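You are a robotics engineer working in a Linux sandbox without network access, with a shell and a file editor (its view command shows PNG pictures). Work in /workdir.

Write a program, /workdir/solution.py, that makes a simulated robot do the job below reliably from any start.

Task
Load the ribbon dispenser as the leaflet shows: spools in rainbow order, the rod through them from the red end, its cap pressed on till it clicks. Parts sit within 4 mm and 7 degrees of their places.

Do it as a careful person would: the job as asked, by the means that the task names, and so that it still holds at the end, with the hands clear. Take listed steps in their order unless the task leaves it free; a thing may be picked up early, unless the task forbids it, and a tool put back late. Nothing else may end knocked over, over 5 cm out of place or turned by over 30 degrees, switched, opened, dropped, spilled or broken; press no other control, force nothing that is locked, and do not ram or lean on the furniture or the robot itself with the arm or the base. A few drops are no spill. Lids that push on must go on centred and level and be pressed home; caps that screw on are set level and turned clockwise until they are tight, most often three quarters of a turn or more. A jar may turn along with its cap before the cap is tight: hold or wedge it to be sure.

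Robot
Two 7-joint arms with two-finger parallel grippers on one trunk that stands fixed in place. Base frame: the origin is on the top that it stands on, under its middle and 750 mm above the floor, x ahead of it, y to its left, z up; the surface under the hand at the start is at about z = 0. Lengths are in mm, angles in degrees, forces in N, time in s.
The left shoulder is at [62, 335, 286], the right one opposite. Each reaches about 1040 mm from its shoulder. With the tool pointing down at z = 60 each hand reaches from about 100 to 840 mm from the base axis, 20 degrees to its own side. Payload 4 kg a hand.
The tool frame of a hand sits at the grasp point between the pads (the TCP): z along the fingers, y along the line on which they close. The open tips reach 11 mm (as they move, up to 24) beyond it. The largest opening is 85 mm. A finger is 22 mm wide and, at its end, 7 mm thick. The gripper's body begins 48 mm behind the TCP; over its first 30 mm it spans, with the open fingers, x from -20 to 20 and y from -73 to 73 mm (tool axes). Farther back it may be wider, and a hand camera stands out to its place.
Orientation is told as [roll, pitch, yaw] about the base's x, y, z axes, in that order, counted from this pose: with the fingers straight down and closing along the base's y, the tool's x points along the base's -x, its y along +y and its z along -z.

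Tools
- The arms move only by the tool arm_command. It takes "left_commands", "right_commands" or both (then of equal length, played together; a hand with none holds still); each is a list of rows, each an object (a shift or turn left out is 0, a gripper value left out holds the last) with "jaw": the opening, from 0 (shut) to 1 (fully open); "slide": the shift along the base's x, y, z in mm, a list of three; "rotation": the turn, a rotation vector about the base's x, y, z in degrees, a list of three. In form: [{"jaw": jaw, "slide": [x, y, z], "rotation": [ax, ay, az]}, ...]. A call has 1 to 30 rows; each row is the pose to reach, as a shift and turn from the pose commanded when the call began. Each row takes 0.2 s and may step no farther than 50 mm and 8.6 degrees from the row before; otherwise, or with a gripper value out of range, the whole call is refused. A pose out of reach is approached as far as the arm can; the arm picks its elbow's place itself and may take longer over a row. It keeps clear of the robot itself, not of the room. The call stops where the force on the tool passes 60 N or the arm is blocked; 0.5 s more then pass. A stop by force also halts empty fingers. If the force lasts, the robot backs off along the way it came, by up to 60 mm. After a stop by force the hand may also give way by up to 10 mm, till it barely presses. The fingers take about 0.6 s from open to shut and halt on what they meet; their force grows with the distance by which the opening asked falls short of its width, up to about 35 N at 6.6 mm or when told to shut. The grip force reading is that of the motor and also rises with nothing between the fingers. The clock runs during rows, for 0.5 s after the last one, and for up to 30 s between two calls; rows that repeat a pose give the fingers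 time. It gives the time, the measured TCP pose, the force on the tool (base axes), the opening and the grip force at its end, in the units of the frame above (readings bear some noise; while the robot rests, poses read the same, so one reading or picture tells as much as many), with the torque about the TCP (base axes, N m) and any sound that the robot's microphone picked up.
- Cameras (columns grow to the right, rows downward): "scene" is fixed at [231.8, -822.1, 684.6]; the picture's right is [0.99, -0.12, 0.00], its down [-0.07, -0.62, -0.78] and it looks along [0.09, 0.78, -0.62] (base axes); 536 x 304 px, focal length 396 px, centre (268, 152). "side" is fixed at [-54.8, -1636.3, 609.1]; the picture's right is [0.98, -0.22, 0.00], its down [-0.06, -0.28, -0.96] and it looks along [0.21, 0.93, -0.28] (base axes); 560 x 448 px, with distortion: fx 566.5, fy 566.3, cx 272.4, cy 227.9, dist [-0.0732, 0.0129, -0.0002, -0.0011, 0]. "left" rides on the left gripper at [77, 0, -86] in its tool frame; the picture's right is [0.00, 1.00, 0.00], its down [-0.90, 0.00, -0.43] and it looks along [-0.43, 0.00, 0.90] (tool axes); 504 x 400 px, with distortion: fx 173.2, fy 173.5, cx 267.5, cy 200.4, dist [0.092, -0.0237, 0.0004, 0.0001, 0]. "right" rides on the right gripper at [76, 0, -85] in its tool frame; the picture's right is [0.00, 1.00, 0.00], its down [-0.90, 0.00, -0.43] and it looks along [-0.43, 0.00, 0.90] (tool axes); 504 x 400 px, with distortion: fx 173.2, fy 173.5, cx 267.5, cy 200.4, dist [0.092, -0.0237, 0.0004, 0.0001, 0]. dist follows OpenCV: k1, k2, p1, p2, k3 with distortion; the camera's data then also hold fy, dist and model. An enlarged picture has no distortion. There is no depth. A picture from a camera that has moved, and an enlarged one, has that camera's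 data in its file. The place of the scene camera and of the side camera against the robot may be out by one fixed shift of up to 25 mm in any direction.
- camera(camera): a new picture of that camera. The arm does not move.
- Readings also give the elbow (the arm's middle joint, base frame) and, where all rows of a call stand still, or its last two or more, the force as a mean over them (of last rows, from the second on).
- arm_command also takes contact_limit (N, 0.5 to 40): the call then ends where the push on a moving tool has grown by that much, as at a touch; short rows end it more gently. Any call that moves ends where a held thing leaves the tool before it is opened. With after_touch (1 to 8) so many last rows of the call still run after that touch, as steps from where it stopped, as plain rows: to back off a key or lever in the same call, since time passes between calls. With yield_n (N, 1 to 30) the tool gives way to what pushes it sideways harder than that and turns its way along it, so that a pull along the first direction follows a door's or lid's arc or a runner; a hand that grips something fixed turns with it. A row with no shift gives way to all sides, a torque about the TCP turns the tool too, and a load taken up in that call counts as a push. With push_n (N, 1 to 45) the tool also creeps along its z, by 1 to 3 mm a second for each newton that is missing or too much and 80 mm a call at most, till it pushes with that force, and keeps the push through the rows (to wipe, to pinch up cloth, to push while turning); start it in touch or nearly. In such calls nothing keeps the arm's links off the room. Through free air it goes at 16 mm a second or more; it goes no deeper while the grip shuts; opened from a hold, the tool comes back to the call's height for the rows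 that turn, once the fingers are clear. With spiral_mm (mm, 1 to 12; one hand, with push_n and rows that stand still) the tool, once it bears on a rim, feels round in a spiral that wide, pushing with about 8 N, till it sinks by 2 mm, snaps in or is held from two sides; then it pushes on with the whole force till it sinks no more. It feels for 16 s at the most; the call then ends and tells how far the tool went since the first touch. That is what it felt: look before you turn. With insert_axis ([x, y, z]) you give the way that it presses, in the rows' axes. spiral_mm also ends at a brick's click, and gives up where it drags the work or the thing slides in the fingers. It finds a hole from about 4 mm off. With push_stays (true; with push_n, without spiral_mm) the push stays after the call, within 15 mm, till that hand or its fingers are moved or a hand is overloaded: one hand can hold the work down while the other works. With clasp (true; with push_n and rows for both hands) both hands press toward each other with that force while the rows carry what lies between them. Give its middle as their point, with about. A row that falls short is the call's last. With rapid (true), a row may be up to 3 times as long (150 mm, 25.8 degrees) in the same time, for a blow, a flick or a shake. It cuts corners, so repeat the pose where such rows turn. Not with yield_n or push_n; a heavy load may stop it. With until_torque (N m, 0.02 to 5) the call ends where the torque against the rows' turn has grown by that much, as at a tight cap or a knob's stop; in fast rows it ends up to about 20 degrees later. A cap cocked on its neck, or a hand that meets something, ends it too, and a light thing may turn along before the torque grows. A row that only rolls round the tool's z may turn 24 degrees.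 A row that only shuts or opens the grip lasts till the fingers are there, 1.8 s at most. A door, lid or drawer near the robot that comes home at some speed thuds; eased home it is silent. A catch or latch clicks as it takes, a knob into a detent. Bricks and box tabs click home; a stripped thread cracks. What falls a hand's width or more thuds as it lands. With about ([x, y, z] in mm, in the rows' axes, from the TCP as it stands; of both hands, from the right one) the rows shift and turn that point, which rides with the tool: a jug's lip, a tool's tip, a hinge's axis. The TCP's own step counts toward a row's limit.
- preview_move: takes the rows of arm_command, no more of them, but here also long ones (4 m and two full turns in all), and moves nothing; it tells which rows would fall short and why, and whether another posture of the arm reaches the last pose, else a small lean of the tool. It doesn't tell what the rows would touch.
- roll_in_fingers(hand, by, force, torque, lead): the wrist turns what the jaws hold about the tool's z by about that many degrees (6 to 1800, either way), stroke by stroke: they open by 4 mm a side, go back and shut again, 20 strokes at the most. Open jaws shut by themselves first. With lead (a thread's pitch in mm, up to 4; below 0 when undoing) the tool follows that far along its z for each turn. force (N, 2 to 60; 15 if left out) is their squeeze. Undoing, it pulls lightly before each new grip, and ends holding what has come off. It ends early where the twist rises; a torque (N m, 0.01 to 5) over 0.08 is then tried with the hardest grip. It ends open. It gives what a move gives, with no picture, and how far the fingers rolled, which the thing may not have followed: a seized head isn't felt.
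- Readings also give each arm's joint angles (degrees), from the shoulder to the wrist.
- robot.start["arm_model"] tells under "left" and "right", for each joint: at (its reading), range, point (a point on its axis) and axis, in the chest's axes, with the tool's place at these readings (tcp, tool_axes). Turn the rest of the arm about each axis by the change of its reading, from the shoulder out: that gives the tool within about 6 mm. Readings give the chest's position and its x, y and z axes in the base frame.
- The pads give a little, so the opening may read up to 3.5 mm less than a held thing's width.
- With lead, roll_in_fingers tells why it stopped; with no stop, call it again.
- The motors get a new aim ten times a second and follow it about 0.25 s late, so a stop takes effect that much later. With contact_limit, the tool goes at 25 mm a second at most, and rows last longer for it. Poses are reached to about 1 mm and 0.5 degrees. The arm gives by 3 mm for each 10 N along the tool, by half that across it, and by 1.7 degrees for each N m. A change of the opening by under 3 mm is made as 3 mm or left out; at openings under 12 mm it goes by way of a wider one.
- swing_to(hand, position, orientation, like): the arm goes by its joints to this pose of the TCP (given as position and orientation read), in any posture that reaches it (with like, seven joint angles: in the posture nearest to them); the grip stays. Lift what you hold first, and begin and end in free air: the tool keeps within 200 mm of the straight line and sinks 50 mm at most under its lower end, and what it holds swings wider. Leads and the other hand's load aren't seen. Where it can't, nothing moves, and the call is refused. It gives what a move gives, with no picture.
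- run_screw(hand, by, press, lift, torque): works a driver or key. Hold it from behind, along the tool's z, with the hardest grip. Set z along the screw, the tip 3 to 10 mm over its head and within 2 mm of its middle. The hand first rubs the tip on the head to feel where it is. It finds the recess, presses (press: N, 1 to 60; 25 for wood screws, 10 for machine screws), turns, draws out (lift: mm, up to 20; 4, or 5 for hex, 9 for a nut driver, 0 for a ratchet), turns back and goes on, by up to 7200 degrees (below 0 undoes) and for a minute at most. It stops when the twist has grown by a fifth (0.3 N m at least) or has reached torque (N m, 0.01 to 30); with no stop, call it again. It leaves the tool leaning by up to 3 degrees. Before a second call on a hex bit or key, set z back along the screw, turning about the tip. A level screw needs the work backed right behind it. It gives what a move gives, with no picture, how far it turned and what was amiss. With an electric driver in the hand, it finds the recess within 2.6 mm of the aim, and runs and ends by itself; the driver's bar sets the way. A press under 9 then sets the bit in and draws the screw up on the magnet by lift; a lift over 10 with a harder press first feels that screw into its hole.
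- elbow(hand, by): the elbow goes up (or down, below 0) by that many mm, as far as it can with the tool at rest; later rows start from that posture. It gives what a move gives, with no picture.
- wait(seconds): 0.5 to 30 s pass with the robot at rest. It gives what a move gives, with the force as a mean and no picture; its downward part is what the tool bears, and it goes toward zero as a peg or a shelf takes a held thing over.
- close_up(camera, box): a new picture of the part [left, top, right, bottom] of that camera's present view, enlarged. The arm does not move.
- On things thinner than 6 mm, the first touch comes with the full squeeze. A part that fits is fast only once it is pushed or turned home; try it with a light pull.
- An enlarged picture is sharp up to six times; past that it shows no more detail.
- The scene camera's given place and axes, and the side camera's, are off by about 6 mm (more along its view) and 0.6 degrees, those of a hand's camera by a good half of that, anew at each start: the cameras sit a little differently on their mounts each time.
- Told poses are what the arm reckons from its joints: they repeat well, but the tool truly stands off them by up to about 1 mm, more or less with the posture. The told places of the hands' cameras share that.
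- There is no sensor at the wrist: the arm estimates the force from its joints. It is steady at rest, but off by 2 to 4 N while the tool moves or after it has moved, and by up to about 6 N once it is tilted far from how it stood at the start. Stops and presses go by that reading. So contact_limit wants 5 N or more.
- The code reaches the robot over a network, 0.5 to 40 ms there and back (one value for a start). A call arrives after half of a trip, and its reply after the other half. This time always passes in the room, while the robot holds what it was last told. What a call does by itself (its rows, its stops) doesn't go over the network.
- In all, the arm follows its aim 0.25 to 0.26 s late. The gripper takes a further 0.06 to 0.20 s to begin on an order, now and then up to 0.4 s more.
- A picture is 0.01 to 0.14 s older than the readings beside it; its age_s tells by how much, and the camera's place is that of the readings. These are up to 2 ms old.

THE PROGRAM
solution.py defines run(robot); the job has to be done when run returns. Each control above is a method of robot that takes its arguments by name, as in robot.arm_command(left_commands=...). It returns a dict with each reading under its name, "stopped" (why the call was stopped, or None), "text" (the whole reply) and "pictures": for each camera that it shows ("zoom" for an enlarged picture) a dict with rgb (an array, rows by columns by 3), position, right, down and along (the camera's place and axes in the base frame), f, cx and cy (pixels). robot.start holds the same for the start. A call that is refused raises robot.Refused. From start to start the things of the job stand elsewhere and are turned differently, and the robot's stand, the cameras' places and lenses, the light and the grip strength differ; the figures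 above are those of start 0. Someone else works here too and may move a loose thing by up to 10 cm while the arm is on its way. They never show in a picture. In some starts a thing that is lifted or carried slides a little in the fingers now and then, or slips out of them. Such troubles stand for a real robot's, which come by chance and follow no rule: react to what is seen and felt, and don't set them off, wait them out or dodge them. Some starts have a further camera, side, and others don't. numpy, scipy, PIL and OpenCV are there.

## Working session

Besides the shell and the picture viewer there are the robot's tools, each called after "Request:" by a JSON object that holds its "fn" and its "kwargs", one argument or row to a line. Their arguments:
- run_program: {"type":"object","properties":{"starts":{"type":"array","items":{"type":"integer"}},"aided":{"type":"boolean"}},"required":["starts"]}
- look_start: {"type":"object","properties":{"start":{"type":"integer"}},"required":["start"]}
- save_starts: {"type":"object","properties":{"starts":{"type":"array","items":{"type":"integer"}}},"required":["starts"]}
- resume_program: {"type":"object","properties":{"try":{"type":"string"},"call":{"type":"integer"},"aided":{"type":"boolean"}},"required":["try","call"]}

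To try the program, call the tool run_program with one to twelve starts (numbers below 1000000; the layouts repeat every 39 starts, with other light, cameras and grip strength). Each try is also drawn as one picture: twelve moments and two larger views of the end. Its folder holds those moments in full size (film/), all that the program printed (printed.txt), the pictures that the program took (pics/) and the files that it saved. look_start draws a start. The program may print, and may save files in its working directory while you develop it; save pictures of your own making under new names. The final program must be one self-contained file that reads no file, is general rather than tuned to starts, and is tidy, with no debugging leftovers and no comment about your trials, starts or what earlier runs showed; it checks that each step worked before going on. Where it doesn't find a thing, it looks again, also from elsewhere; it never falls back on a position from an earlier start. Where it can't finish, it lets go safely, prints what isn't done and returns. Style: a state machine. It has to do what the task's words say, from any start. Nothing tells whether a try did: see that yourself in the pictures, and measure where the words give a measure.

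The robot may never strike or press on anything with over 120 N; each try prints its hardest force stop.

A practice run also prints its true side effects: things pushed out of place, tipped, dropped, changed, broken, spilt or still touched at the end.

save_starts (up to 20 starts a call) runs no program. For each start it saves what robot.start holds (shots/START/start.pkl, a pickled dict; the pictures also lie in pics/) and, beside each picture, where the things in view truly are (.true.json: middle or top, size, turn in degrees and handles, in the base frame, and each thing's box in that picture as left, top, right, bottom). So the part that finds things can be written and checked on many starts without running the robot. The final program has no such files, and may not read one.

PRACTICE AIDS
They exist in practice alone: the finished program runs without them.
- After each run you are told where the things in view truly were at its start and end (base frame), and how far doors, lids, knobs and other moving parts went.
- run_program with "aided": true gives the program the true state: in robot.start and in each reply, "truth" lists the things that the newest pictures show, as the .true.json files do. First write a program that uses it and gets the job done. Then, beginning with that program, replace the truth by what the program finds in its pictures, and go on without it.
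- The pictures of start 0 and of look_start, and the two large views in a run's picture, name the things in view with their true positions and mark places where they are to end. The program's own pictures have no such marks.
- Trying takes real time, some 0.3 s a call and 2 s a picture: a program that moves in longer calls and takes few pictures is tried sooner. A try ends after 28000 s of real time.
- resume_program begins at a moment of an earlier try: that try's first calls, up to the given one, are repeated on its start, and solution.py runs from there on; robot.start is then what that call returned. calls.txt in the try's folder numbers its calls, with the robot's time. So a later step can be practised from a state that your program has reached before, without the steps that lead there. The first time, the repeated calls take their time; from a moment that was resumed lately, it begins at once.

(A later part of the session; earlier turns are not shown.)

```bash
cd /workdir && cat src/c_finding.py
```

```text
# ------------------------------------------------------------- finding things

# Patterns are patches (x from, x to, y from, y to, weight) in a thing's own frame.
PATTERNS = {
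    "dispenser": [(-120, 120, -40, 40, 0.2), (-120, 120, -40, -26, 0.15), (-120, 120, 26, 40, 0.15),
                  (-120, 120, -62, -46, -0.15), (-120, 120, 46, 62, -0.15),
                  (-148, -128, -40, 40, -0.1), (128, 148, -40, 40, -0.1)],
    "rod": [(15, 195, -4, 4, 0.4), (195, 266, -4, 4, 0.3), (15, 195, -36, -8, -0.15),
            (15, 195, 8, 36, -0.15), (200, 266, -20, -8, -0.1), (200, 266, 8, 20, -0.1),
            (-12, 10, -10, 10, -0.12), (272, 292, -5, 5, -0.08)]}
SEARCH_STEP = 4.0
SEARCH_AREA = grid((-200, -660), (312, 300), SEARCH_STEP)


def best_places(name, image, count=3):
    """The upright poses, with their scores, at which a thing's pattern fits a top view best."""
    step, spots = SEARCH_STEP, SEARCH_AREA
    radius = int(np.abs(PATTERNS[name]).max() * 1.08 / step)
    across = (np.indices((2 * radius + 1,) * 2).transpose(1, 2, 0) - radius) * step
    yaws, scores = np.arange(0, 180 if name == "dispenser" else 360, 3), []
    for yaw in yaws:
        x, y = np.moveaxis(across @ turn(yaw * Z)[:2, :2], 2, 0)
        kernel = np.zeros(x.shape, np.float32)
        for x0, x1, y0, y1, weight in PATTERNS[name]:
            patch = ((np.minimum(x - x0, x1 - x) / step + 0.5).clip(0, 1)
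                     * (np.minimum(y - y0, y1 - y) / step + 0.5).clip(0, 1))
            kernel += weight * patch / patch.sum()
        scores.append(cv2.filter2D(image, -1, kernel, borderType=cv2.BORDER_CONSTANT))
    best, turned, places = np.max(scores, axis=0), np.argmax(scores, axis=0), []
    for _ in range(count):
        cell = np.unravel_index(best.argmax(), best.shape)
        places.append((best[cell], make_pose(spots[cell], turn(yaws[turned[cell]] * Z))))
        best[np.linalg.norm(spots - spots[cell], axis=2) < 50] = -1
    return places


def pale_wood_view(pictures, height, covers):
    """A top view of how much paler and yellower than the table each spot at that height is."""
    spots = SEARCH_AREA + height * Z
    total, weights = np.zeros((2, *spots.shape[:2]), np.float32)
    for picture in pictures:
        seen = picture.shows(spots.reshape(-1, 3), covers).reshape(total.shape)
        tones = picture.sample(picture.tones, spots[seen])
        wood = is_wood(tones) & ~has_colour(tones, "orange")
        pale = 0.6 * tones[:, 2] - 6 * (tones[:, 0] + tones[:, 1])
        pale = np.where(wood, pale - np.median(pale[wood]) if wood.any() else 0, 0)
        weight = np.linalg.norm(spots[seen] - picture.eye, axis=1) ** -4
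        total[seen] += weight * 1e10 * pale.clip(-0.4, 1.2)
        weights[seen] += weight * 1e10
    return total / np.maximum(weights, 0.01)


def parallax(pictures, point, covers):
    """The widest angle between two of the lines along which the pictures show a point."""
    lines = [picture.eye - point for picture in pictures
             if picture.shows(point[None], covers)[0] and picture.scale(point) > 0.3]
    return max((angle(a, b) for a, b in product(lines, lines)), default=0)


def radius_of(name):
    return CAP_RADIUS if name == "cap" else SPOOL_RADIUS


def on_table(thing):
    """Whether a spool or the cap stands on the table on one of its faces."""
    return abs(thing.axis[2]) > 0.99 and thing.position[2] < 16


def blobs(picture, name):
    """The middles of the patches in a thing's colour that are about as big as it on the table."""
    mask = has_colour(picture.tones, name) | (washed_out(picture.tones) & (name in ("pink", "yellow")))
    mask = cv2.morphologyEx(mask.astype(np.uint8), cv2.MORPH_OPEN, np.ones((2, 2)))
    _, _, stats, middles = cv2.connectedComponentsWithStats(mask)
    found = []
    for area, middle in zip(stats[1:, cv2.CC_STAT_AREA], middles[1:] - 0.5):
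        point = picture.on_level(middle, 17)[0]
        full = np.pi * (radius_of(name) * picture.scale(point)) ** 2
        if max(0.15 * full, 10) < area < 5 * full and picture.shows(point[None])[0]:
            found.append((abs(np.log(area / full)), tuple(middle)))
    return [np.array(middle) for _, middle in sorted(found)[:6]]


def paint_of(picture, thing, covers):
    """The tones of a spool's or the cap's painted spots; None if few of them are in view."""
    points = placed(thing.pose, thing.shape.paint)
    facing = (unit(picture.eye - points) * (thing.shape.facing @ thing.pose[:3, :3].T)).sum(axis=1)
    points = points[facing > 0.3]
    seen = picture.shows(points, [cover for cover in covers if cover.name != "rod"], skin=-2.5)
    enough = seen.sum() >= max(15, 0.2 * len(points))
    return picture.sample(picture.tones, points[seen]) if enough else None


def share_of(tones, name):
    """The share of the tones that have a colour; it tends to a half where glare washes them out."""
    match = has_colour(tones, name, shaded=True)
    return (match.sum() + 4) / ((match | ~washed_out(tones)).sum() + 8)


def colour_share(picture, thing, covers):
    """The share of a spool or of the cap that shows its colour; None if little is in view."""
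    tones = paint_of(picture, thing, covers)
    return None if tones is None else share_of(tones, thing.name)


def miscoloured(picture, thing, covers):
    """Whether a spool on the table shows another's colour; in glare, red looks a deep pink."""
    tones = paint_of(picture, thing, covers)
    if thing.name == "cap" or tones is None or not on_table(thing):
        return False
    top = picture.sample(picture.tones, thing.position + circle(18, SPOOL_HALF))
    return (thing.name == "pink" and np.median(hue_and_strength(top)[1]) > 0.5) or any(
        has_colour(tones, name).mean() > 0.25 for name in RAINBOW if name not in (thing.name, "pink"))


def stands_out(picture, thing, covers):
    """Whether a spool or the cap shows its colour, and a ring round it does not."""
    ring = placed(aimed(thing.position, picture.eye - thing.position),
                  circle(radius_of(thing.name) + 12, 0, 24))
    around = has_colour(picture.sample(picture.tones, ring), thing.name).mean()
    return (colour_share(picture, thing, covers) or 0) > 0.6 and around < 0.2


def resting_poses(picture, name, pixel, heights=()):
    """How a spool or the cap at a pixel may lie: poses, with the freedoms of their fits.

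    The first is the way it was laid out; at the given heights it may lie in any way.
    """
    def at(height):
        return picture.on_level(pixel, height)[0]

    half, ways = (CAP_HALF, 2) if name == "cap" else (SPOOL_HALF, 1)
    slide = [9 * X, 9 * Y]
    poses = [(aimed(at(half), up), freedoms(slide)) for up in (Z, -Z)[:ways]]
    poses += [(aimed(at(radius_of(name)), axis), freedoms(slide, [18 * Z]))
              for axis in circle(1, 0, 12)[:6 * ways]]
    for height, axis in product(heights, [Z, *circle(1, 0, 8)[:4 * ways], *circle(1, 1, 6)]):
        pose = aimed(at(height), axis)
        poses.append((pose, freedoms(9 * np.eye(3), 24 * pose[:3, :2].T)))
    return poses


def label_evidence(pictures, pose, covers):
    """Above zero if the dispenser's label is seen where this pose has it, below if opposite.

    The label, teal with white letters, lacks the redness of the wood.
    """
    evidence = 0.0
    for picture, side in product(pictures, (-1, 1)):
        points = placed(pose, lattice(range(-44, 45, 4), (side * SIDE_OUTSIDE,), (12, 17, 22)))
        facing = unit(picture.eye - points.mean(axis=0)) @ pose[:3, 1] * side
        seen = picture.shows(points, covers)
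        if facing * picture.scale(points.mean(axis=0)) > 0.15 and seen.sum() > 25:
            share = (picture.sample(picture.tones, points[seen])[:, 0] < 0.1).mean()
            evidence -= side * seen.mean() * (1.0 if share > 0.6 else -0.4 if share < 0.1 else 0.0)
    return evidence
```

```bash
cd /workdir && cat src/f_eyes.py
```

```text
# ------------------------------------------------------------------- looking

# A spool's top seen along a ray of a hand camera; a mark names one spool at one place.
Sighting = namedtuple("Sighting", "camera told ray mark error")

# A camera may be rolled about a line of sight, and is tipped so that its fingers,
# which begin at this slope below its axis, keep out of the view.
ROLLS = make_pose(np.zeros((8, 3)), turn(np.outer(range(0, 360, 45), Z)) @ turn(-12 * X))
FINGERS_SLOPE = 0.16


def sight_lines(tilts, count=8):
    """Lines of sight from all round, tilted so far from straight down."""
    return [np.sin(tilt) * out - np.cos(tilt) * Z for tilt in np.radians(tilts)
            for out in circle(1, 0, count if tilt else 1)]


def looking_along(views, point, line):
    """Makes those views cheaper that see a point along a line."""
    sights = [unit((view.route.poses[0] @ view.arm.mount)[:3, 3] - point) for view in views]
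    return best_first(view._replace(cost=view.cost - 14 * abs(sight @ line))
                      for view, sight in zip(views, sights))


class Eyes:
    """Takes pictures with the hand cameras and keeps the room up to date from them."""

    def __init__(self, robot, room, arms, planner):
        self.robot, self.room, self.arms, self.planner = robot, room, arms, planner
        self.first, self.album, self.sightings, self.moves = {}, [], [], Counter()
        self.searched = np.zeros(room.CELLS, bool)
        self.label_votes = 0.0
        self.confirmed = set()  # the things that the newest picture has shown
        feet = np.vstack([MAST[:7, :3], *(arm.chain.shoulder + circle(90, 0) for arm in arms),
                          *(arm.body()[0, :10, :3] for arm in arms)])
        room.clear(inside_hull(feet, room.spots, 50))
        for name in ("scene", "left", "right"):
            lens = next((arm.lens for arm in arms if arm.name == name), Lens())
            self.first[name] = Picture(robot.start["pictures"][name], lens, self.robot_balls())
            self.first[name].balance()
            self.map_ground(self.first[name])

    def robot_balls(self):
        parts = [np.vstack([arm.chain.column, arm.body(filling=hand_filling(arm.gap))[0]])
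                 for arm in self.arms]
        return np.vstack([MAST, *parts])

    def covers(self, *names):
        """The things that may hide the named ones, held things included."""
        held = [arm.carried for arm in self.arms if arm.load and arm.load.name not in names]
        return self.room.others("rod rest", *names) + held

    def close_up(self, arm, points, border=15.0):
        """An enlarged picture of the points, with a border of so many mm round them."""
        view = copy(self.first[arm.name])
        view.told = arm.pose @ arm.mount
        pixels = view.project(points)
        ahead = pixels[:, 0] > -1e4
        if not ahead.any():
            raise Setback(f"the {arm.name} camera looks the wrong way")
        pixels = pixels[ahead].clip(0, view.size)
        middle = (pixels.min(axis=0) + pixels.max(axis=0)) / 2
        half = np.ptp(pixels, axis=0) / 2 + border * view.scale(points[ahead].mean(axis=0))
        half = np.maximum(half, max(36, 0.6 * half.max()))
        box = np.concatenate([(middle - half).clip(0), np.minimum(middle + half, view.size)])
        data = self.robot.close_up(camera=arm.name, box=box.round().tolist())["pictures"]["zoom"]
        return Picture(data, arm.lens, self.robot_balls())

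    def views(self, arms, points, lines, distances, covers=()):
        """Options from which a camera has the points in clear view along one of the lines."""
        options = []
        for arm in arms:
            sight = np.linalg.inv(arm.mount)
            robot = np.vstack([MAST, arm.chain.column, arm.other.chain.column])
            if arm.other.claim is not None:
                robot = np.vstack([robot, arm.other.body(filling=hand_filling(arm.other.gap))[0]])
            routes = []
            for line, (rank, away) in product(lines, enumerate(distances)):
                eye = points.mean(axis=0) - away * line
                rays = balls(np.linspace(points, eye, 30)[2:].reshape(-1, 3), 0)
                if ball_gaps(rays[None], robot) > 0 and not any(
                        cover.hides(eye, points).any() for cover in covers):
                    routes += [route_by(camera @ sight, cost=0.5 * rank + self.staleness(camera))
                               for camera in aimed(eye, line, Z) @ ROLLS
                               if np.all(local(camera, points) @ (0, 1, -FINGERS_SLOPE) < 0)]
            options += self.planner.options(arm, routes, arm.filling(), self.room.others())
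        return best_first(options)

    def staleness(self, camera):
        """How much a view repeats the last ones."""
        changes = [np.linalg.norm(difference(picture.told, camera), axis=1) for picture in self.album]
        return sum(3 * np.exp(-shift / 400 - twist / 40) for shift, twist in changes)

    def look_from(self, options):
        """Goes to the best of the views and looks; returns the arm and its picture."""
        arm = self.planner.reach(options).arm
        return arm, self.look(arm)

    def look(self, arm):
        data = self.robot.camera(camera=arm.name)["pictures"][arm.name]
        picture = Picture(data, arm.lens, self.robot_balls())
        self.notice(picture)
        return picture

    def notice(self, picture):
        """Checks the known things against a picture and seeks the others in it."""
        self.album, self.confirmed = [*self.album[-5:], picture], set()
        held = [arm.load.name for arm in self.arms if arm.load]
        for name, follow, seek in (("dispenser", self.follow_dispenser, self.seek_dispenser),
                                   ("rod", self.follow_rod, self.seek_rod),
                                   *((name, self.follow_part, self.seek_part)
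                                     for name in (*RAINBOW, "cap"))):
            if self.room.knows(name):
                follow(name, picture)
            if not self.room.knows(name) and name not in held:
                seek(name, picture)
        if "rod rest" in self.room.things and "leaflet" not in self.room.things:
            self.seek_leaflet()
        self.map_ground(picture)
        self.calibrate()

    def confirm(self, name, pose):
        self.room.put(name, pose)
        self.confirmed.add(name)

    def explore(self, near):
        """Looks at ground near a point that has not been searched; tells whether any was left."""
        spots = self.room.spots
        reach = np.min([np.linalg.norm(spots - arm.chain.shoulder, axis=2) for arm in self.arms], 0)
        for _ in range(8):
            left = ~self.searched & (reach < 930) & (self.room.margin(spots)[1] > -15)
            left &= spots[..., 0] > -60
            worth = left * (ndimage.gaussian_filter(left * 1.0, 5)
                            * np.exp(-np.linalg.norm(spots - near, axis=2) / 150))
            if not left.any():
                break
            spot = spots[np.unravel_index(worth.argmax(), worth.shape)]
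            self.searched |= np.linalg.norm(spots - spot, axis=2) < 70
            views = self.views(self.arms, spot[None] + 30 * Z, sight_lines((0, 20, 40)), (300, 240, 380),
                               [thing for thing in self.room.others() if thing.name == "leaflet"])
            if views:
                self.look_from(views)
                return True
        return False

    def lose(self, name):
        """Starts a new search; the earlier pictures are out of date."""
        self.room.lose(name)
        self.searched[:] = False
        self.album = self.album[-1:]

    def map_ground(self, picture):
        spots = self.room.spots
        seen = picture.shows(spots.reshape(-1, 3), self.covers()).reshape(self.room.CELLS)
        self.room.clear(seen & is_wood(picture.sample(picture.tones, spots)))
        if any(picture.lens is arm.lens for arm in self.arms):
            offset = picture.eye - spots
            self.searched |= seen & (offset[..., 2] / (offset ** 2).sum(axis=2) > 1 / 650)

    def on_free_ground(self, point):
        return self.room.margin(point)[1] > -15 and not any(
            thing.distances(point[None])[0] < 0 for thing in self.room.others()
            if thing.name == "leaflet")

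    @staticmethod
    def in_good_view(picture, thing, covers):
        """Whether a long thing is near and shows its outline; the dispenser, also across it."""
        _, normals, (motion,) = traced(picture, thing, freedoms([thing.pose[:3, 0]]), covers)
        across = (np.abs((motion * normals).sum(axis=1)) > 0.25).sum()
        return (len(normals) > 80 and (across > 40 or thing.name == "rod")
                and np.linalg.norm(picture.eye - thing.position) < 480)

    # The spools and the cap

    def follow_part(self, name, picture):
        thing, covers = self.room.things[name], self.covers(name)
        share = colour_share(picture, thing, covers)
        if share is None or picture.scale(thing.position) < 0.3 or name in self.room.fitted:
            return
        fit = fit_outline([picture], name, thing.pose, freedoms([8 * X, 8 * Y]), covers)
        seen = Thing(name, fit.pose)
        if miscoloured(picture, seen, covers):
            self.lose(name)
        elif fit.quality > (0.42 if stands_out(picture, seen, covers) else 0.55):
            self.confirm(name, fit.pose)
            self.note_sighting(picture, name, fit)
        elif share < 0.45 and picture.shows(placed(thing.pose, thing.shape.corners)).all():
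            self.lose(name)

    def seek_part(self, name, picture):
        covers, best = self.covers(name), None
        if name in self.room.lost and self.room.knows("dispenser") and self.at_home(picture, name):
            self.room.fit(name, HOMES[name])
            return
        for pixel in blobs(picture, name):
            point = picture.on_level(pixel, 20)[0]
            if self.on_free_ground(point) and picture.scale(point) > 0.25:
                fit = self.identify(name, picture, pixel, covers, thorough=name in self.room.lost)
                if fit and (best is None or fit.quality > best.quality):
                    best = fit
        if best:
            self.moves[name] += 1
            self.confirm(name, best.pose)
            self.note_sighting(picture, name, best)
            if self.room.knows("dispenser") and self.near_home(name, best.pose):
                self.room.fit(name, HOMES[name])

    def identify(self, name, picture, pixel, covers, thorough):
        """The best fit of a spool or the cap at a pixel, if there is a good one."""
        heights = [height for height in (42, 58, 75) if thorough and any(
            thing.distances(picture.on_level(pixel, height))[0] < 30 for thing in covers
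            if thing.name in ("dispenser", "rod"))]
        poses, fits = resting_poses(picture, name, pixel, heights)[:None if thorough else 1], []
        if heights and name in RAINBOW and "dispenser" in self.room.things:
            slots = self.room.things["dispenser"].pose @ np.array([HOMES[spool] for spool in RAINBOW])
            slot = slots[np.linalg.norm(picture.project(slots[:, :3, 3]) - pixel, axis=1).argmin()]
            poses.insert(0, (slot, freedoms([3 * slot[:3, 2]])))
        for pose, twists in poses:
            fit = fit_outline([picture], name, pose, twists, covers)
            taken = any(cover.distances(fit.pose[None, :3, 3])[0] < 8 for cover in covers
                        if cover.name in (*RAINBOW, "cap"))
            seen = Thing(name, fit.pose)
            if (fit.count > 30 and not taken and stands_out(picture, seen, covers)
                    and not miscoloured(picture, seen, covers)):
                fits.append(fit._replace(quality=fit.quality - 0.01 * len(twists)))
                if fit.quality > 0.85:
                    break
        best = max(fits, key=lambda fit: fit.quality, default=None)
        return best if best and best.quality > 0.45 else None

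    def examine(self, arm, name):
        """Tells from an enlarged picture how a spool or the cap lies after it was lost."""
        thing = self.room.things[name]
        picture = self.close_up(arm, placed(thing.pose, thing.shape.corners), 20)
        pixel = picture.project(thing.position)
        fit = self.identify(name, picture, pixel, self.covers(name), thorough=True)
        if fit:
            self.confirm(name, fit.pose)
        else:
            self.lose(name)

    def note_sighting(self, picture, name, fit):
        top = fit.pose[:3, 3] + SPOOL_HALF * Z
        offset = picture.eye - top
        away = np.linalg.norm(offset)
        if (name in RAINBOW and on_table(Thing(name, fit.pose)) and fit.quality > 0.6
                and offset[2] > 0.55 * away):
            camera = [arm.lens for arm in self.arms].index(picture.lens)
            self.sightings.append(Sighting(camera, picture.told, unit(local(picture.pose(), top)),
                                           f"{name} {self.moves[name]}",
                                           0.4 + 0.002 * away ** 2 / offset[2]))

    def calibrate(self):
        """Finds how the hand cameras sit, such that all sightings of each spool agree."""
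        if len(self.sightings) < 6:
            return
        cameras, told, rays, marks, errors = map(np.array, zip(*self.sightings))
        marks = np.unique(marks, return_inverse=True)[1]
        blend = (marks == marks[:, None]) / errors ** 2
        blend /= blend.sum(axis=1, keepdims=True)

        def misses(values):
            offsets = values.reshape(2, 6)[cameras]
            poses = told @ make_pose(offsets[:, :3], turn(offsets[:, 3:]))
            eyes, lines = poses[:, :3, 3], (poses[:, :3, :3] @ rays[..., None])[..., 0]
            tops = (eyes + lines * (2 * SPOOL_HALF - eyes[:, 2:]) / lines[:, 2:])[:, :2]
            return np.concatenate([((tops - blend @ tops) / errors[:, None]).ravel(),
                                   values / np.tile(np.repeat((2.5, 0.3), 3), 2)])

        start = np.concatenate([arm.lens.offset for arm in self.arms])
        offsets = least_squares(misses, start, loss="soft_l1", max_nfev=8).x.reshape(2, 6)
        for arm, offset in zip(self.arms, offsets):
            arm.lens.offset = offset

    def measure_load(self, arm, picture):
        """Measures how a spool or the cap lies in the fingers of the picture's own hand.

        Its distance from the camera can be told only as far as its face is in view.
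        """
        jaw, sight = arm.pose[:3, 1], unit(arm.carried.position - picture.eye)
        depth = max(abs(sight @ arm.carried.axis) ** 2, 0.2) * sight
        self.measure(arm, [picture], None, lambda slack: freedoms(
            [4 * slack * np.cross(jaw, sight), 1.5 * jaw, 4 * slack * depth], [7 * slack * jaw]))

    @staticmethod
    def measure(arm, pictures, covers, twists):
        """Fits an arm's load close to where it should be, and with more slack in case it has slid."""
        close, loose = (fit_outline(pictures, arm.load.name, arm.carried.pose, twists(slack), covers)
                        for slack in (1, 3.5))
        best = loose if loose.quality > close.quality + 0.08 else close
        if best.quality < 0.45:
            raise Setback("the part cannot be made out in the fingers")
        arm.hold(best.pose)

    def near_home(self, name, pose):
        home = self.room.things["dispenser"].pose @ HOMES[name]
        askew = angle(pose[:3, 2], home[:3, 2])
        return distance(pose, home) < 6 and min(askew, 180 - askew) < 11

    def rides_high(self, picture, name):
        """Whether a fitted spool's colour shows above the outline that it has in its slot."""
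        spool = self.room.things[name]
        points = placed(shifted(spool.pose, PERCH * Z), SPOOL.paint)
        points = points[picture.shows(points, self.covers(name))
                        & ~spool.hides(picture.eye, 2 * points - picture.eye, -3.5)]
        return len(points) >= 12 and has_colour(picture.sample(picture.tones, points), name).mean() > 0.5

    def at_home(self, picture, name):
        """Whether a spool is down in its slot, or the cap on the rod; None if it is out of view."""
        home, covers = self.room.things["dispenser"].pose @ HOMES[name], self.covers(name)
        share = colour_share(picture, Thing(name, home), covers)
        if share is None or picture.scale(home[:3, 3]) < 0.45:
            return None
        twists = freedoms([4 * home[:3, 2], 2 * home[:3, 1], 3 * Z], 4 * home[:3, :2].T)
        fit = fit_outline([picture], name, home, twists, covers)
        if fit.count < 25:
            return None
        return bool(fit.quality > 0.33 and share > 0.4 and self.near_home(name, fit.pose))

    # The dispenser

    def refer(self, picture):
        """Corrects a picture's camera pose such that it shows the dispenser where it is known."""
        pose = self.room.things["dispenser"].pose
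        fit = fit_outline([picture], "dispenser", pose,
                          freedoms(3 * np.eye(3), [0.3 * X, 0.3 * Y, 0.7 * Z]), self.covers("dispenser"))
        if fit.quality < 0.25:
            raise Setback("the dispenser cannot be made out")
        picture.correction = pose @ np.linalg.inv(fit.pose) @ picture.correction
        return picture

    def follow_dispenser(self, name, picture):
        thing, covers = self.room.things[name], self.covers(name)
        if not self.in_good_view(picture, thing, covers):
            return
        twists = freedoms([15 * thing.pose[:3, 0], 8 * thing.pose[:3, 1]], [3 * Z])
        fit = fit_outline([picture], name, thing.pose, twists, covers)
        rivals = [fit_outline([picture], name, shifted(fit.pose, fit.pose[:3, 0] * x),
                              freedoms([X, Y], [Z]), covers, search=False)
                  for x in DIVIDERS if x]
        doubt = max(rival.quality * min(rival.count / max(fit.count, 1), 1) for rival in rivals)
        if fit.quality > max(0.3, doubt - 0.03):
            self.confirm(name, fit.pose)
            self.read_label([picture])
        else:
            self.lose(name)

    def seek_dispenser(self, name, _picture):
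        covers = self.covers(name, *self.room.fitted)
        fits = [fit_outline(self.album, name, pose, freedoms([14 * X, 14 * Y], [5 * Z]), covers)
                for score, pose in best_places(name, pale_wood_view(self.album, 28, covers))
                if score > 0.1 and self.on_free_ground(pose[:3, 3])]
        best = max(fits, key=lambda fit: fit.quality, default=None)
        if best and best.quality > (0.3 if self.room.fitted else 0.42) and best.count > 150 and any(
                self.in_good_view(picture, Thing(name, best.pose), covers) for picture in self.album):
            before = self.room.things.get(name)
            back = before is not None and before.pose[:3, 0] @ best.pose[:3, 0] < 0
            self.room.put(name, best.pose @ make_pose(rotation=turn(180 * back * Z)))
            self.label_votes = 0.0
            self.read_label(self.album)

    def read_label(self, pictures):
        """Turns the dispenser's frame round if its label shows on the other side."""
        pose = self.room.things["dispenser"].pose
        self.label_votes += label_evidence(pictures, pose, self.covers("dispenser"))
        if self.label_votes < 0 and not self.room.fitted:
            self.room.put("dispenser", pose @ make_pose(rotation=turn(180 * Z)))
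            self.label_votes *= -1

    # The rod, its rest and the leaflet

    def fit_rod(self, pictures, pose, slack=1.0):
        """Fits the rod where it lies; its quality is the worse of the shaft's and the knob's."""
        covers, along, across = self.covers("rod"), pose[:3, 2], unit(np.cross(Z, pose[:3, 2]))
        fit = fit_outline(pictures, "rod", pose,
                          freedoms([12 * slack * along, 6 * slack * across], [2 * slack * Z]), covers)
        knob = fit_outline(pictures, "knob", fit.pose, freedoms([3 * along, 2 * across]), covers)
        return fit._replace(quality=min(fit.quality, knob.quality + 0.1))

    def measure_held_rod(self, arm, pictures):
        """Measures how the rod lies in one hand's fingers from the other hand's pictures."""
        along, across = arm.carried.axis, arm.pose[:3, 1]
        up = np.cross(along, across)
        self.measure(arm, pictures, self.covers("rod"), lambda slack: freedoms(
            [4 * slack * along, 1.5 * across, 2 * slack * up], [3 * slack * across, 1.2 * up]))

    def follow_rod(self, name, picture):
        """Follows the rod; once it is threaded, only its knob is left to go by."""
        thing, covers = self.room.things[name], self.covers(name)
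        knob_in_view = picture.shows(placed(thing.pose, KNOB.corners), covers).mean()
        if self.room.travel_left(thing) is not None:
            if knob_in_view < 0.85 or picture.scale(thing.position) < 0.7 or "dispenser" not in self.confirmed:
                return
            twists = freedoms([6 * thing.axis, 2 * unit(np.cross(Z, thing.axis))])
            fit = fit_outline([picture], "knob", thing.pose, twists, covers)
        elif (knob_in_view > 0.7 and picture.scale(thing.position) > 0.4
              and self.in_good_view(picture, thing, covers)):
            fit = self.fit_rod([picture], thing.pose)
        else:
            return
        if fit.quality > 0.25:
            self.confirm_rod(fit.pose)
        elif picture.scale(thing.position) > 0.7:
            self.lose(name)

    def confirm_rod(self, pose):
        """Notes the rod's place, and whether it is at home or on its rest."""
        self.confirm("rod", pose)
        left = self.room.travel_left(self.room.things["rod"])
        if left is not None and left < 8:
            self.room.fit("rod", np.linalg.inv(self.room.things["dispenser"].pose) @ pose)
        elif abs(pose[2, 3] - ROD_REST_HEIGHT) < 0.1:
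            middle = placed(pose, [REST_FROM_KNOB * Z])[0] * (1, 1, 0)
            self.room.put("rod rest", aimed(middle, Z, pose[:3, 2]))

    def seek_rod(self, name, picture):
        """Seeks the rod on its rest; once it was lost, also on the table and in the dispenser.

        It then takes two pictures to tell at which height it lies.
        """
        covers, fits, lost = self.covers(name), [], name in self.room.lost
        for knob, tip in ((ROD_REST_HEIGHT,) * 2, (12, 4))[:1 + lost]:
            view = pale_wood_view(self.album, (knob + tip) / 2, covers)
            for score, pose in best_places(name, view):
                if score > 0.2 and self.on_free_ground(pose[:3, 3]):
                    axis = pose[:3, 0] * ROD_TIP + (tip - knob) * Z
                    fits.append(self.fit_rod(self.album, aimed(pose[:3, 3] + knob * Z, axis, Z), 1.8))
        if lost:
            fits = [fit for fit in fits if parallax(self.album, fit.pose[:3, 3], covers) > 15]
        if lost and "dispenser" in self.confirmed:
            home = self.room.things["dispenser"].pose @ HOMES[name]
            fits += [self.fit_rod([picture], shifted(home, -left * home[:3, 2]), 0.7)
                     for left in range(0, 160, 14)]
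        best = max(fits, key=lambda fit: fit.quality, default=None)
        if best and best.quality > 0.42:
            self.confirm_rod(best.pose)

    def seek_leaflet(self):
        """Looks for the leaflet on either side of the rod's rest."""
        for side in (0, 180):
            pose = self.room.things["rod rest"].pose @ make_pose(rotation=turn(side * Z))
            pose = shifted(pose, 100 * pose[:3, 1])
            fit = fit_outline(self.album, "leaflet", pose, freedoms([40 * X, 40 * Y], [4 * Z]))
            face = placed(fit.pose, lattice(range(-180, 181, 20), (0,), (0,))
                          + 0.1 * np.array([0, LEAFLET_LEAN, LEAFLET_HEIGHT]))
            tones = np.vstack([picture.sample(picture.tones, face[picture.shows(face)])
                               for picture in self.album])
            if fit.quality > 0.55 and fit.count > 70 and is_wood(tones).mean() < 0.3:
                self.room.put("leaflet", fit.pose)
```

```bash
cd /workdir && cat src/h_job.py
```

```text
# ---------------------------------------------------------- the state machine

def snapped(heard):
    return "snap" in heard or "click" in heard


class Job:
    """Each state does one step, checks that it worked, and returns the next state."""
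    PATIENCE = {"decide": 200, "search": 30, "recover": 20}  # visits to a state for one part

    def __init__(self, robot):
        self.robot, self.room = robot, Room()
        self.arms = Arm(robot, "left"), Arm(robot, "right")
        self.arms[0].other, self.arms[1].other = self.arms[::-1]
        self.tactics = Tactics(self.room, self.arms)
        self.planner = self.tactics.planner
        self.eyes = Eyes(robot, self.room, self.arms, self.planner)
        self.part, self.visits = STEPS[0], Counter()
        self.inspected = set()  # the parts that have been checked in the dispenser as a whole
        self.regrip = False     # whether the held part is to be laid down and taken anew
        self.stuck = False      # whether the dispenser has proved to stand badly for this part
        self.carryings = []     # the options for moving it

    def run(self):
        state = self.survey
        while state:
            name = state.__name__
            self.visits[name, self.part] += 1
            if self.visits[name, self.part] > self.PATIENCE.get(name, 12):
                state = self.give_up
            try:
                state = state()
            except (Setback, self.robot.Refused) as trouble:
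                print(f"{name} ({self.part}): {trouble}")
                if name in ("seat", "aim", "thread", "brace", "press"):
                    self.visits["failure", self.part] += 1
                    self.regrip = self.visits["failure", self.part] % 2 == 0
                state = self.untangle if isinstance(trouble, NoWay) else self.recover

    @property
    def holder(self):
        return next((arm for arm in self.arms if arm.load), None)

    @property
    def dispenser(self):
        return self.room.things["dispenser"].pose

    def missing(self):
        held = self.holder and self.holder.load.name
        return [name for name in ("dispenser", *STEPS) if not self.room.knows(name) and name != held]

    def unchecked(self):
        """The fitted spools, and the cap, that have yet to be seen at their homes."""
        return [name for name in self.room.fitted if name not in {"rod", *self.inspected}]

    def awkward(self, options):
        """Whether the held part had better be laid down and taken anew."""
        return not options or (options[0].cost > HARD and not self.visits["set_down", self.part])

    def short_of_home(self, arm, left):
        """The pose of the tool that holds the rod or the cap in line, with so far left to go."""
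        name = arm.load.name
        home = self.tactics.home(name)
        return tool_for(arm.pose, arm.load, shifted(home, (left if name == "cap" else -left) * home[:3, 2]))

    # Looking and deciding

    def survey(self):
        """Looks over the table from several sides, which also calibrates both cameras."""
        for arm in self.arms:
            self.eyes.notice(self.eyes.first[arm.name])
        for arm in self.arms:
            for ahead, aside in ((450, 0.7), (220, 0.4), (420, 0.0)):
                spot = np.array([[ahead, aside * arm.chain.shoulder[1], 0]])
                with suppress(Setback):
                    self.eyes.look_from(self.eyes.views([arm], spot, sight_lines((0, 20, 35)), (360, 300)))
        return self.decide

    def decide(self):
        self.part = next((name for name in STEPS if name not in self.room.fitted), None)
        holder = self.holder
        if self.missing():
            return self.search
        if self.eyes.label_votes < 1.5 and not self.room.fitted:
            return self.find_label
        if holder and (holder.load.name != self.part or self.regrip):
            return self.set_down
        if self.part in ("rod", None) and not holder and self.unchecked():
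            return self.inspect
        if self.part is None:
            return self.finish
        if not holder:
            return self.arrange
        if self.part == "rod":
            return self.aim if self.room.travel_left(holder.carried) is None else self.thread
        return self.brace if self.part == "cap" else self.seat

    def search(self):
        """Looks for what is missing, beginning where it was last seen."""
        name = self.missing()[0]
        near = self.room.things[name].position * (1, 1, 0) if name in self.room.things else 330 * X
        if not self.eyes.explore(near):
            self.eyes.lose(name)
            raise Setback(f"not found: {', '.join(self.missing())}")
        return self.decide

    def find_label(self):
        """Looks at a side of the dispenser; its label tells which end is the red one."""
        views = []
        for side in (-1, 1):
            face = placed(self.dispenser, lattice((-35, 35), (side * (SIDE_OUTSIDE + 1),), (17,)))
            lines = [line for line in sight_lines((35, 50), 16)
                     if -side * line @ self.dispenser[:3, 1] > 0.45]
            views += dearer(self.eyes.views(self.arms, face, lines, (240, 320), self.room.others()), side)
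        self.eyes.look_from(best_first(views))
        return self.decide

    def inspect(self):
        """Checks that the fitted parts are at their homes, if it can be from the side."""
        unchecked = self.unchecked()
        tops = np.array([self.tactics.home(name)[:3, 3] + (25 if name in RAINBOW else 13) * Z
                         for name in unchecked])
        views = self.eyes.views(self.arms, tops, sight_lines((0, 20, 38), 12), (200, 260),
                                [self.room.things["dispenser"]])
        _, picture = self.eyes.look_from(looking_along(views, tops.mean(axis=0), self.dispenser[:3, 1]))
        if "dispenser" in self.eyes.confirmed:
            self.eyes.refer(picture)
            self.inspected |= {name for name in unchecked if self.check_home(picture, name)}
        return self.decide

    def check_home(self, picture, name):
        """Tells whether a part is at its home, and notes it as loose if it is seen not to be."""
        if "rod" not in self.room.fitted and self.eyes.rides_high(picture, name):
            self.room.put(name, shifted(self.tactics.home(name), PERCH * Z))
            return False
        at_home = self.eyes.at_home(picture, name)
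        if at_home is False:
            self.eyes.lose(name)
        return at_home

    def sight_dispenser(self, arm):
        """A picture that shows the dispenser, if need be with the hand drawn back a little."""
        picture = self.eyes.look(arm)
        back = 65 * unit((arm.pose @ arm.mount)[:3, 1] * (1, 1, 0)) + 30 * Z
        if "dispenser" not in self.eyes.confirmed and self.room.knows("dispenser"):
            if self.planner.options(arm, [route_by(arm.pose, 0, back)], arm.filling(),
                                    self.room.others(), arm.other.body()[0]):
                arm.move(shifted(arm.pose, back))
                picture = self.eyes.look(arm)
        if "dispenser" not in self.eyes.confirmed:
            self.eyes.lose("dispenser")
            raise Setback("the dispenser is not in sight")
        return self.eyes.refer(picture)

    # Taking and leaving

    def close_on(self, option):
        """From above a thing, finds it anew and grips it; tells whether it was still there."""
        arm, load = option.arm, option.route.load
        name, planned = load.name, option.route.poses[1]
        arm.set_gap(WIDTHS[name] + OPEN_BY)
        self.eyes.look(arm)
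        if name in self.eyes.confirmed and self.eyes.moves[name] > 1:
            self.eyes.examine(arm, name)
        witness = "dispenser" if name not in self.eyes.confirmed and self.room.lodged(name) else name
        if witness not in self.eyes.confirmed:
            self.eyes.lose(witness)
        if not self.room.knows(witness) or not self.room.knows(name):
            return False
        tool = tool_for(planned, load, self.room.things[name].pose)
        shift, twist = difference(planned, tool)
        route = route_by(tool, HOVER * upward(tool), 0)
        things = self.room.others(name, *(self.room.fitted if name == "dispenser" else ()))
        if (np.linalg.norm(shift) > 20 or np.linalg.norm(twist) > 12
                or not self.planner.options(arm, [route], jaws(name, OPEN_BY), things)):
            return False
        arm.move(shifted(tool, 35 * upward(tool)))
        arm.move(tool, contact_limit=10)
        arm.set_gap(0)
        if abs(arm.gap - WIDTHS[name]) > 3.5:
            self.eyes.lose(name)
            raise Setback(f"the fingers closed to {arm.gap:.0f} mm")
        return True

    def check_grip(self, arm):
        """Gives a load up for lost if the fingers no longer hold it."""
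        name = arm.load.name
        if abs(arm.gap - WIDTHS[name]) > 5:
            self.room.put(name, arm.carried.pose)
            self.eyes.lose(name)
            arm.load = None
            raise Setback("it has slipped out of the fingers")

    def let_go(self, arm, wider=OPEN_BY):
        """Opens the fingers, notes where their load stays, and lifts the hand away."""
        if arm.load:
            self.room.put(arm.load.name, arm.carried.pose)
        arm.load = arm.claim = None
        arm.set_gap(max(arm.gap, 24) + wider)
        arm.move(shifted(arm.pose, 25 * upward(arm.pose)), shifted(arm.pose, HOVER * upward(arm.pose)))

    def fetch(self):
        self.regrip = False
        option = self.planner.reach(self.tactics.fetchings(self.part))
        if self.close_on(option):
            arm = option.arm
            arm.load = option.route.load
            self.room.remove(self.part)
            if self.part != "rod" or self.room.travel_left(arm.carried) is None:
                arm.move(shifted(arm.pose, HOVER * Z))
                self.check_grip(arm)
        return self.decide

    def lay_down(self, options):
        option = self.planner.reach(options)
        arm, name = option.arm, option.arm.load.name
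        self.check_grip(arm)
        pose = option.route.poses[1] @ option.route.load.pose
        picture = self.eyes.look(arm)
        if name != "rod":
            with suppress(Setback):
                self.eyes.measure_load(arm, picture)
        tool = tool_for(arm.pose, arm.load, pose)
        arm.move(shifted(tool, 30 * Z))
        arm.glide(shifted(tool, -2 * Z), contact_limit=8)
        self.let_go(arm)
        self.room.put(name, shifted(pose, -placed(pose, SHAPES[name].corners)[:, 2].min() * Z))

    def set_down(self):
        """Lays a part down so that it can be taken by the other hand or in another way."""
        self.lay_down(self.tactics.set_downs(self.holder))
        self.stuck = self.visits["set_down", self.part] % 2 == 0
        return self.decide

    def arrange(self):
        """Decides whether the dispenser stands well for the steps that are due."""
        steps = ("rod", "cap") if self.part == "rod" else (self.part,)
        effort = np.inf if self.stuck else self.tactics.effort(self.dispenser, steps)
        self.carryings = self.tactics.relocations(steps, effort - 6) if effort > HARD else []
        self.stuck = False
        return self.relocate if self.carryings else self.fetch

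    def relocate(self):
        """Carries the dispenser to where the arms can work on it."""
        option = self.planner.reach(self.carryings)
        arm, load = option.arm, option.route.load
        swept = placed_balls(stops_along([option.route], 60)[0] @ load.pose, DISPENSER.filling)
        self.planner.make_way(arm.other, swept.reshape(-1, 4) + (0, 0, 30, 30))
        if self.close_on(option):
            *_, above, down, _ = option.route.poses
            way = Route([arm.pose, shifted(arm.pose, above[:3, 3] - down[:3, 3]), above], 0, load)
            for pose in stops_along([way], 80)[0, 1:]:
                if abs(arm.gap - WIDTHS["dispenser"]) < 5:
                    arm.move(pose, step=15)
                    self.room.put("dispenser", arm.pose @ load.pose)
            arm.glide(shifted(arm.pose, down[:3, 3] - above[:3, 3]), contact_limit=8)
            self.room.put("dispenser", aimed((arm.pose @ load.pose)[:3, 3] * (1, 1, 0), Z,
                                             self.dispenser[:3, 0]))
            self.let_go(arm)
            self.eyes.look(arm)
            self.inspected = set()
        return self.decide

    # The spools

    def seat(self):
        arm, name = self.holder, self.part
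        options = self.tactics.seatings(arm, arm.load)
        if self.awkward(options):
            return self.set_down
        above = self.planner.reach(options).route.poses[0]
        self.check_grip(arm)
        self.eyes.measure_load(arm, self.sight_dispenser(arm))
        tool = tool_for(above, arm.load, self.tactics.home(name))
        if distance(above, shifted(tool, HOVER * Z)) > 20 or angle(above[:3, 2], tool[:3, 2]) > 10:
            return self.decide
        down, height = shifted(tool, release_rise(tool, name) * Z), above[2, 3]
        for aside in (0, 2.5, -2.5, 4.5, -4.5):
            goal = shifted(down, aside * self.dispenser[:3, 0])
            arm.move(shifted(goal, (height - goal[2, 3]) * Z))
            arm.glide(goal, contact_limit=8)
            self.check_grip(arm)
            if distance(arm.pose, goal) < 3:
                break
            height = arm.pose[2, 3] + 8
        else:
            raise Setback("the spool does not go down into its slot")
        self.let_go(arm, LOOSEN_BY)
        self.room.fit(name, HOMES[name])
        picture = self.eyes.look(arm)
        if "dispenser" in self.eyes.confirmed:
            self.check_home(self.eyes.refer(picture), name)
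        return self.decide

    # The rod

    def claim_rod_way(self, arm):
        """Keeps the other arm out of the space that this one needs to bring the rod home."""
        home = tool_for(arm.pose, arm.load, self.tactics.home("rod"))
        postures = [arm.posture[None]]
        for pose in stops_along([Route([arm.pose, home], 0, None)], 50)[0]:
            postures.append(arm.chain.follow(postures[-1], pose[None])[0])
        arm.claim = arm.body(np.vstack(postures)).reshape(-1, 4)

    def aim(self):
        """Brings the rod's tip before the first hole, as measured by the other hand's camera."""
        arm = self.holder
        options = self.tactics.threadings(arm, arm.load)
        if self.awkward(options):
            return self.set_down
        self.planner.reach(options)
        self.check_grip(arm)
        self.claim_rod_way(arm)
        before, pictures, wanted = self.dispenser, [], Z
        points = np.vstack([placed(arm.carried.pose, [(ROD_TIP - 70) * Z, ROD_TIP * Z]),
                            placed(before, lattice((-END_OUTSIDE, 0), (0,), (65,)))])
        for _ in range(2):
            views = self.eyes.views([arm.other], points, sight_lines((0, 20, 40, 55), 12), (220, 290))
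            self.eyes.look_from(looking_along(views, points[1], wanted))
            if "dispenser" not in self.eyes.confirmed or distance(before, self.dispenser) > 20:
                arm.claim = None
                return self.decide
            pictures.append(self.eyes.refer(self.eyes.close_up(arm.other, points, 45)))
            wanted = unit(np.cross(pictures[0].eye - points[1], arm.carried.axis))
        self.eyes.measure_held_rod(arm, pictures)
        tool = self.short_of_home(arm, ROD_TRAVEL)
        arm.move(shifted(tool, 20 * Z), tool)
        expected, load = arm.carried.pose, arm.load
        self.eyes.measure_held_rod(arm, [self.eyes.refer(self.eyes.close_up(arm.other, points, 45))])
        if np.linalg.norm(local(expected, placed(arm.carried.pose, [ROD_TIP * Z]))[0, :2]) > 4.5:
            raise Setback("the rod has shifted in the fingers")
        arm.load = load
        return self.thread

    def thread(self):
        """Pushes the rod home in stages; the dispenser slides along if the tip is caught.

        The knob is kept a little high: on the first hole's edge, a low one would lever the tip up.
        """
        arm, catches = self.holder, 0
        left = self.room.travel_left(arm.carried) or ROD_TRAVEL
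        while left > 0:
            before, stage = self.dispenser, next(stage for stage in ROD_STAGES if stage < left)
            rise = (1.3 + 1.2 * catches) * min((ROD_TRAVEL - stage) / 160, 1)
            goal = shifted(self.short_of_home(arm, stage), rise * Z)
            arm.glide(goal, contact_limit=12)
            self.check_grip(arm)
            self.eyes.look(arm.other)
            pushed = local(before, self.dispenser[:3, 3])[0]
            seen = self.room.knows("dispenser")
            if seen and distance(arm.pose, goal) < 6 and (pushed < 5 or stage < 0):
                left = stage
                continue
            catches, left = catches + 1, (self.room.travel_left(arm.carried) or ROD_TRAVEL) + 15
            if catches > 3 or left > ROD_STAGES[0] or not seen:
                arm.move(self.short_of_home(arm, ROD_TRAVEL), contact_limit=12)
                self.inspected = set()
                raise Setback("the rod's tip was caught")
            arm.move(self.short_of_home(arm, left), contact_limit=12)
        self.let_go(arm)
        self.room.fit("rod", HOMES["rod"])
        return self.decide

    # The cap

    def brace(self):
        """Takes hold of the knob, so that the rod stays when the cap is pressed on."""
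        pairs = self.tactics.cappings(self.holder, self.holder.load)
        if self.awkward([press for press, _ in pairs]):
            return self.set_down
        press, brace = pairs[(self.visits["brace", "cap"] - 1) % len(pairs)]
        self.planner.reach_both(press, brace)
        self.check_grip(press.arm)
        if not self.close_on(brace):
            raise Setback("the knob is not where it was")
        slack = max(self.room.travel_left(self.room.things["rod"]), 0)
        brace.arm.move(shifted(brace.arm.pose, slack * self.dispenser[:3, 0]))
        self.room.fit("rod", HOMES["rod"])
        return self.press

    def press(self):
        """Presses the cap onto the rod's tip until the microphone hears it snap."""
        arm = self.holder
        self.sight_dispenser(arm)
        before = self.short_of_home(arm, CAP_TRAVEL + 8)
        arm.move(shifted(before, 40 * Z), before)
        self.check_grip(arm)
        end = placed(self.dispenser, lattice((END_OUTSIDE, 60), (-40, 40), (0, 57)))
        picture = self.eyes.close_up(arm, np.vstack([end, placed(arm.carried.pose, CAP.corners)]))
        self.eyes.measure_load(arm, self.eyes.refer(picture))
        arm.move(self.short_of_home(arm, 18))
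        idle, inward, heard = arm.force, -self.dispenser[:3, 0], ""
        for push in (26, 6, 6, 5, 5, 5):
            heard += str(arm.glide(shifted(arm.pose, push * inward), step=2, contact_limit=35).get("heard"))
            if snapped(heard) or (idle - arm.force) @ inward > 34:
                break
        for _ in range(2):
            arm.glide(shifted(arm.pose, GIVE * ((arm.force - idle) @ inward) * inward), step=4)
        if not snapped(heard):
            self.draw_cap_off(arm)
        self.let_go(arm)
        self.let_go(arm.other)
        self.room.fit("cap", HOMES["cap"])
        self.inspected = set()
        return self.decide

    def draw_cap_off(self, arm):
        """Tries an unheard cap with a light pull, and starts afresh unless it holds."""
        start = arm.pose
        arm.glide(self.short_of_home(arm, CAP_TRAVEL), step=2, contact_limit=9)
        if distance(arm.pose, start) > 16:
            raise Setback("the cap has not snapped on")
        arm.glide(start, step=4)

    # Trouble and the end

    def recover(self):
        """Frees the hands from whatever they were at, so that the next try starts afresh."""
        for arm in self.arms:
            arm.claim = None
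            if arm.load:
                with suppress(Setback):
                    self.check_grip(arm)
            if arm.pose[2, 3] < 90:
                if arm.load and not (arm.load.name == "rod" and self.room.travel_left(arm.carried)):
                    arm.glide(shifted(arm.pose, HOVER * Z))
                else:
                    self.let_go(arm)
        return self.decide

    def untangle(self):
        """Takes the arms apart and looks round, which may show ground to be free that was unseen."""
        self.recover()
        self.planner.part_arms()
        for arm in self.arms:
            self.eyes.look(arm)
        return self.decide

    def give_up(self):
        with suppress(Setback, self.robot.Refused):
            self.recover()
            if self.holder:
                self.lay_down(self.tactics.set_downs(self.holder, for_good=True))
        print("Not done:", ", ".join(name for name in STEPS if name not in self.room.fitted))

    def finish(self):
        print("Done: the spools are in rainbow order, the rod is through them and its cap is on.")


def run(robot):
    Job(robot).run()
```

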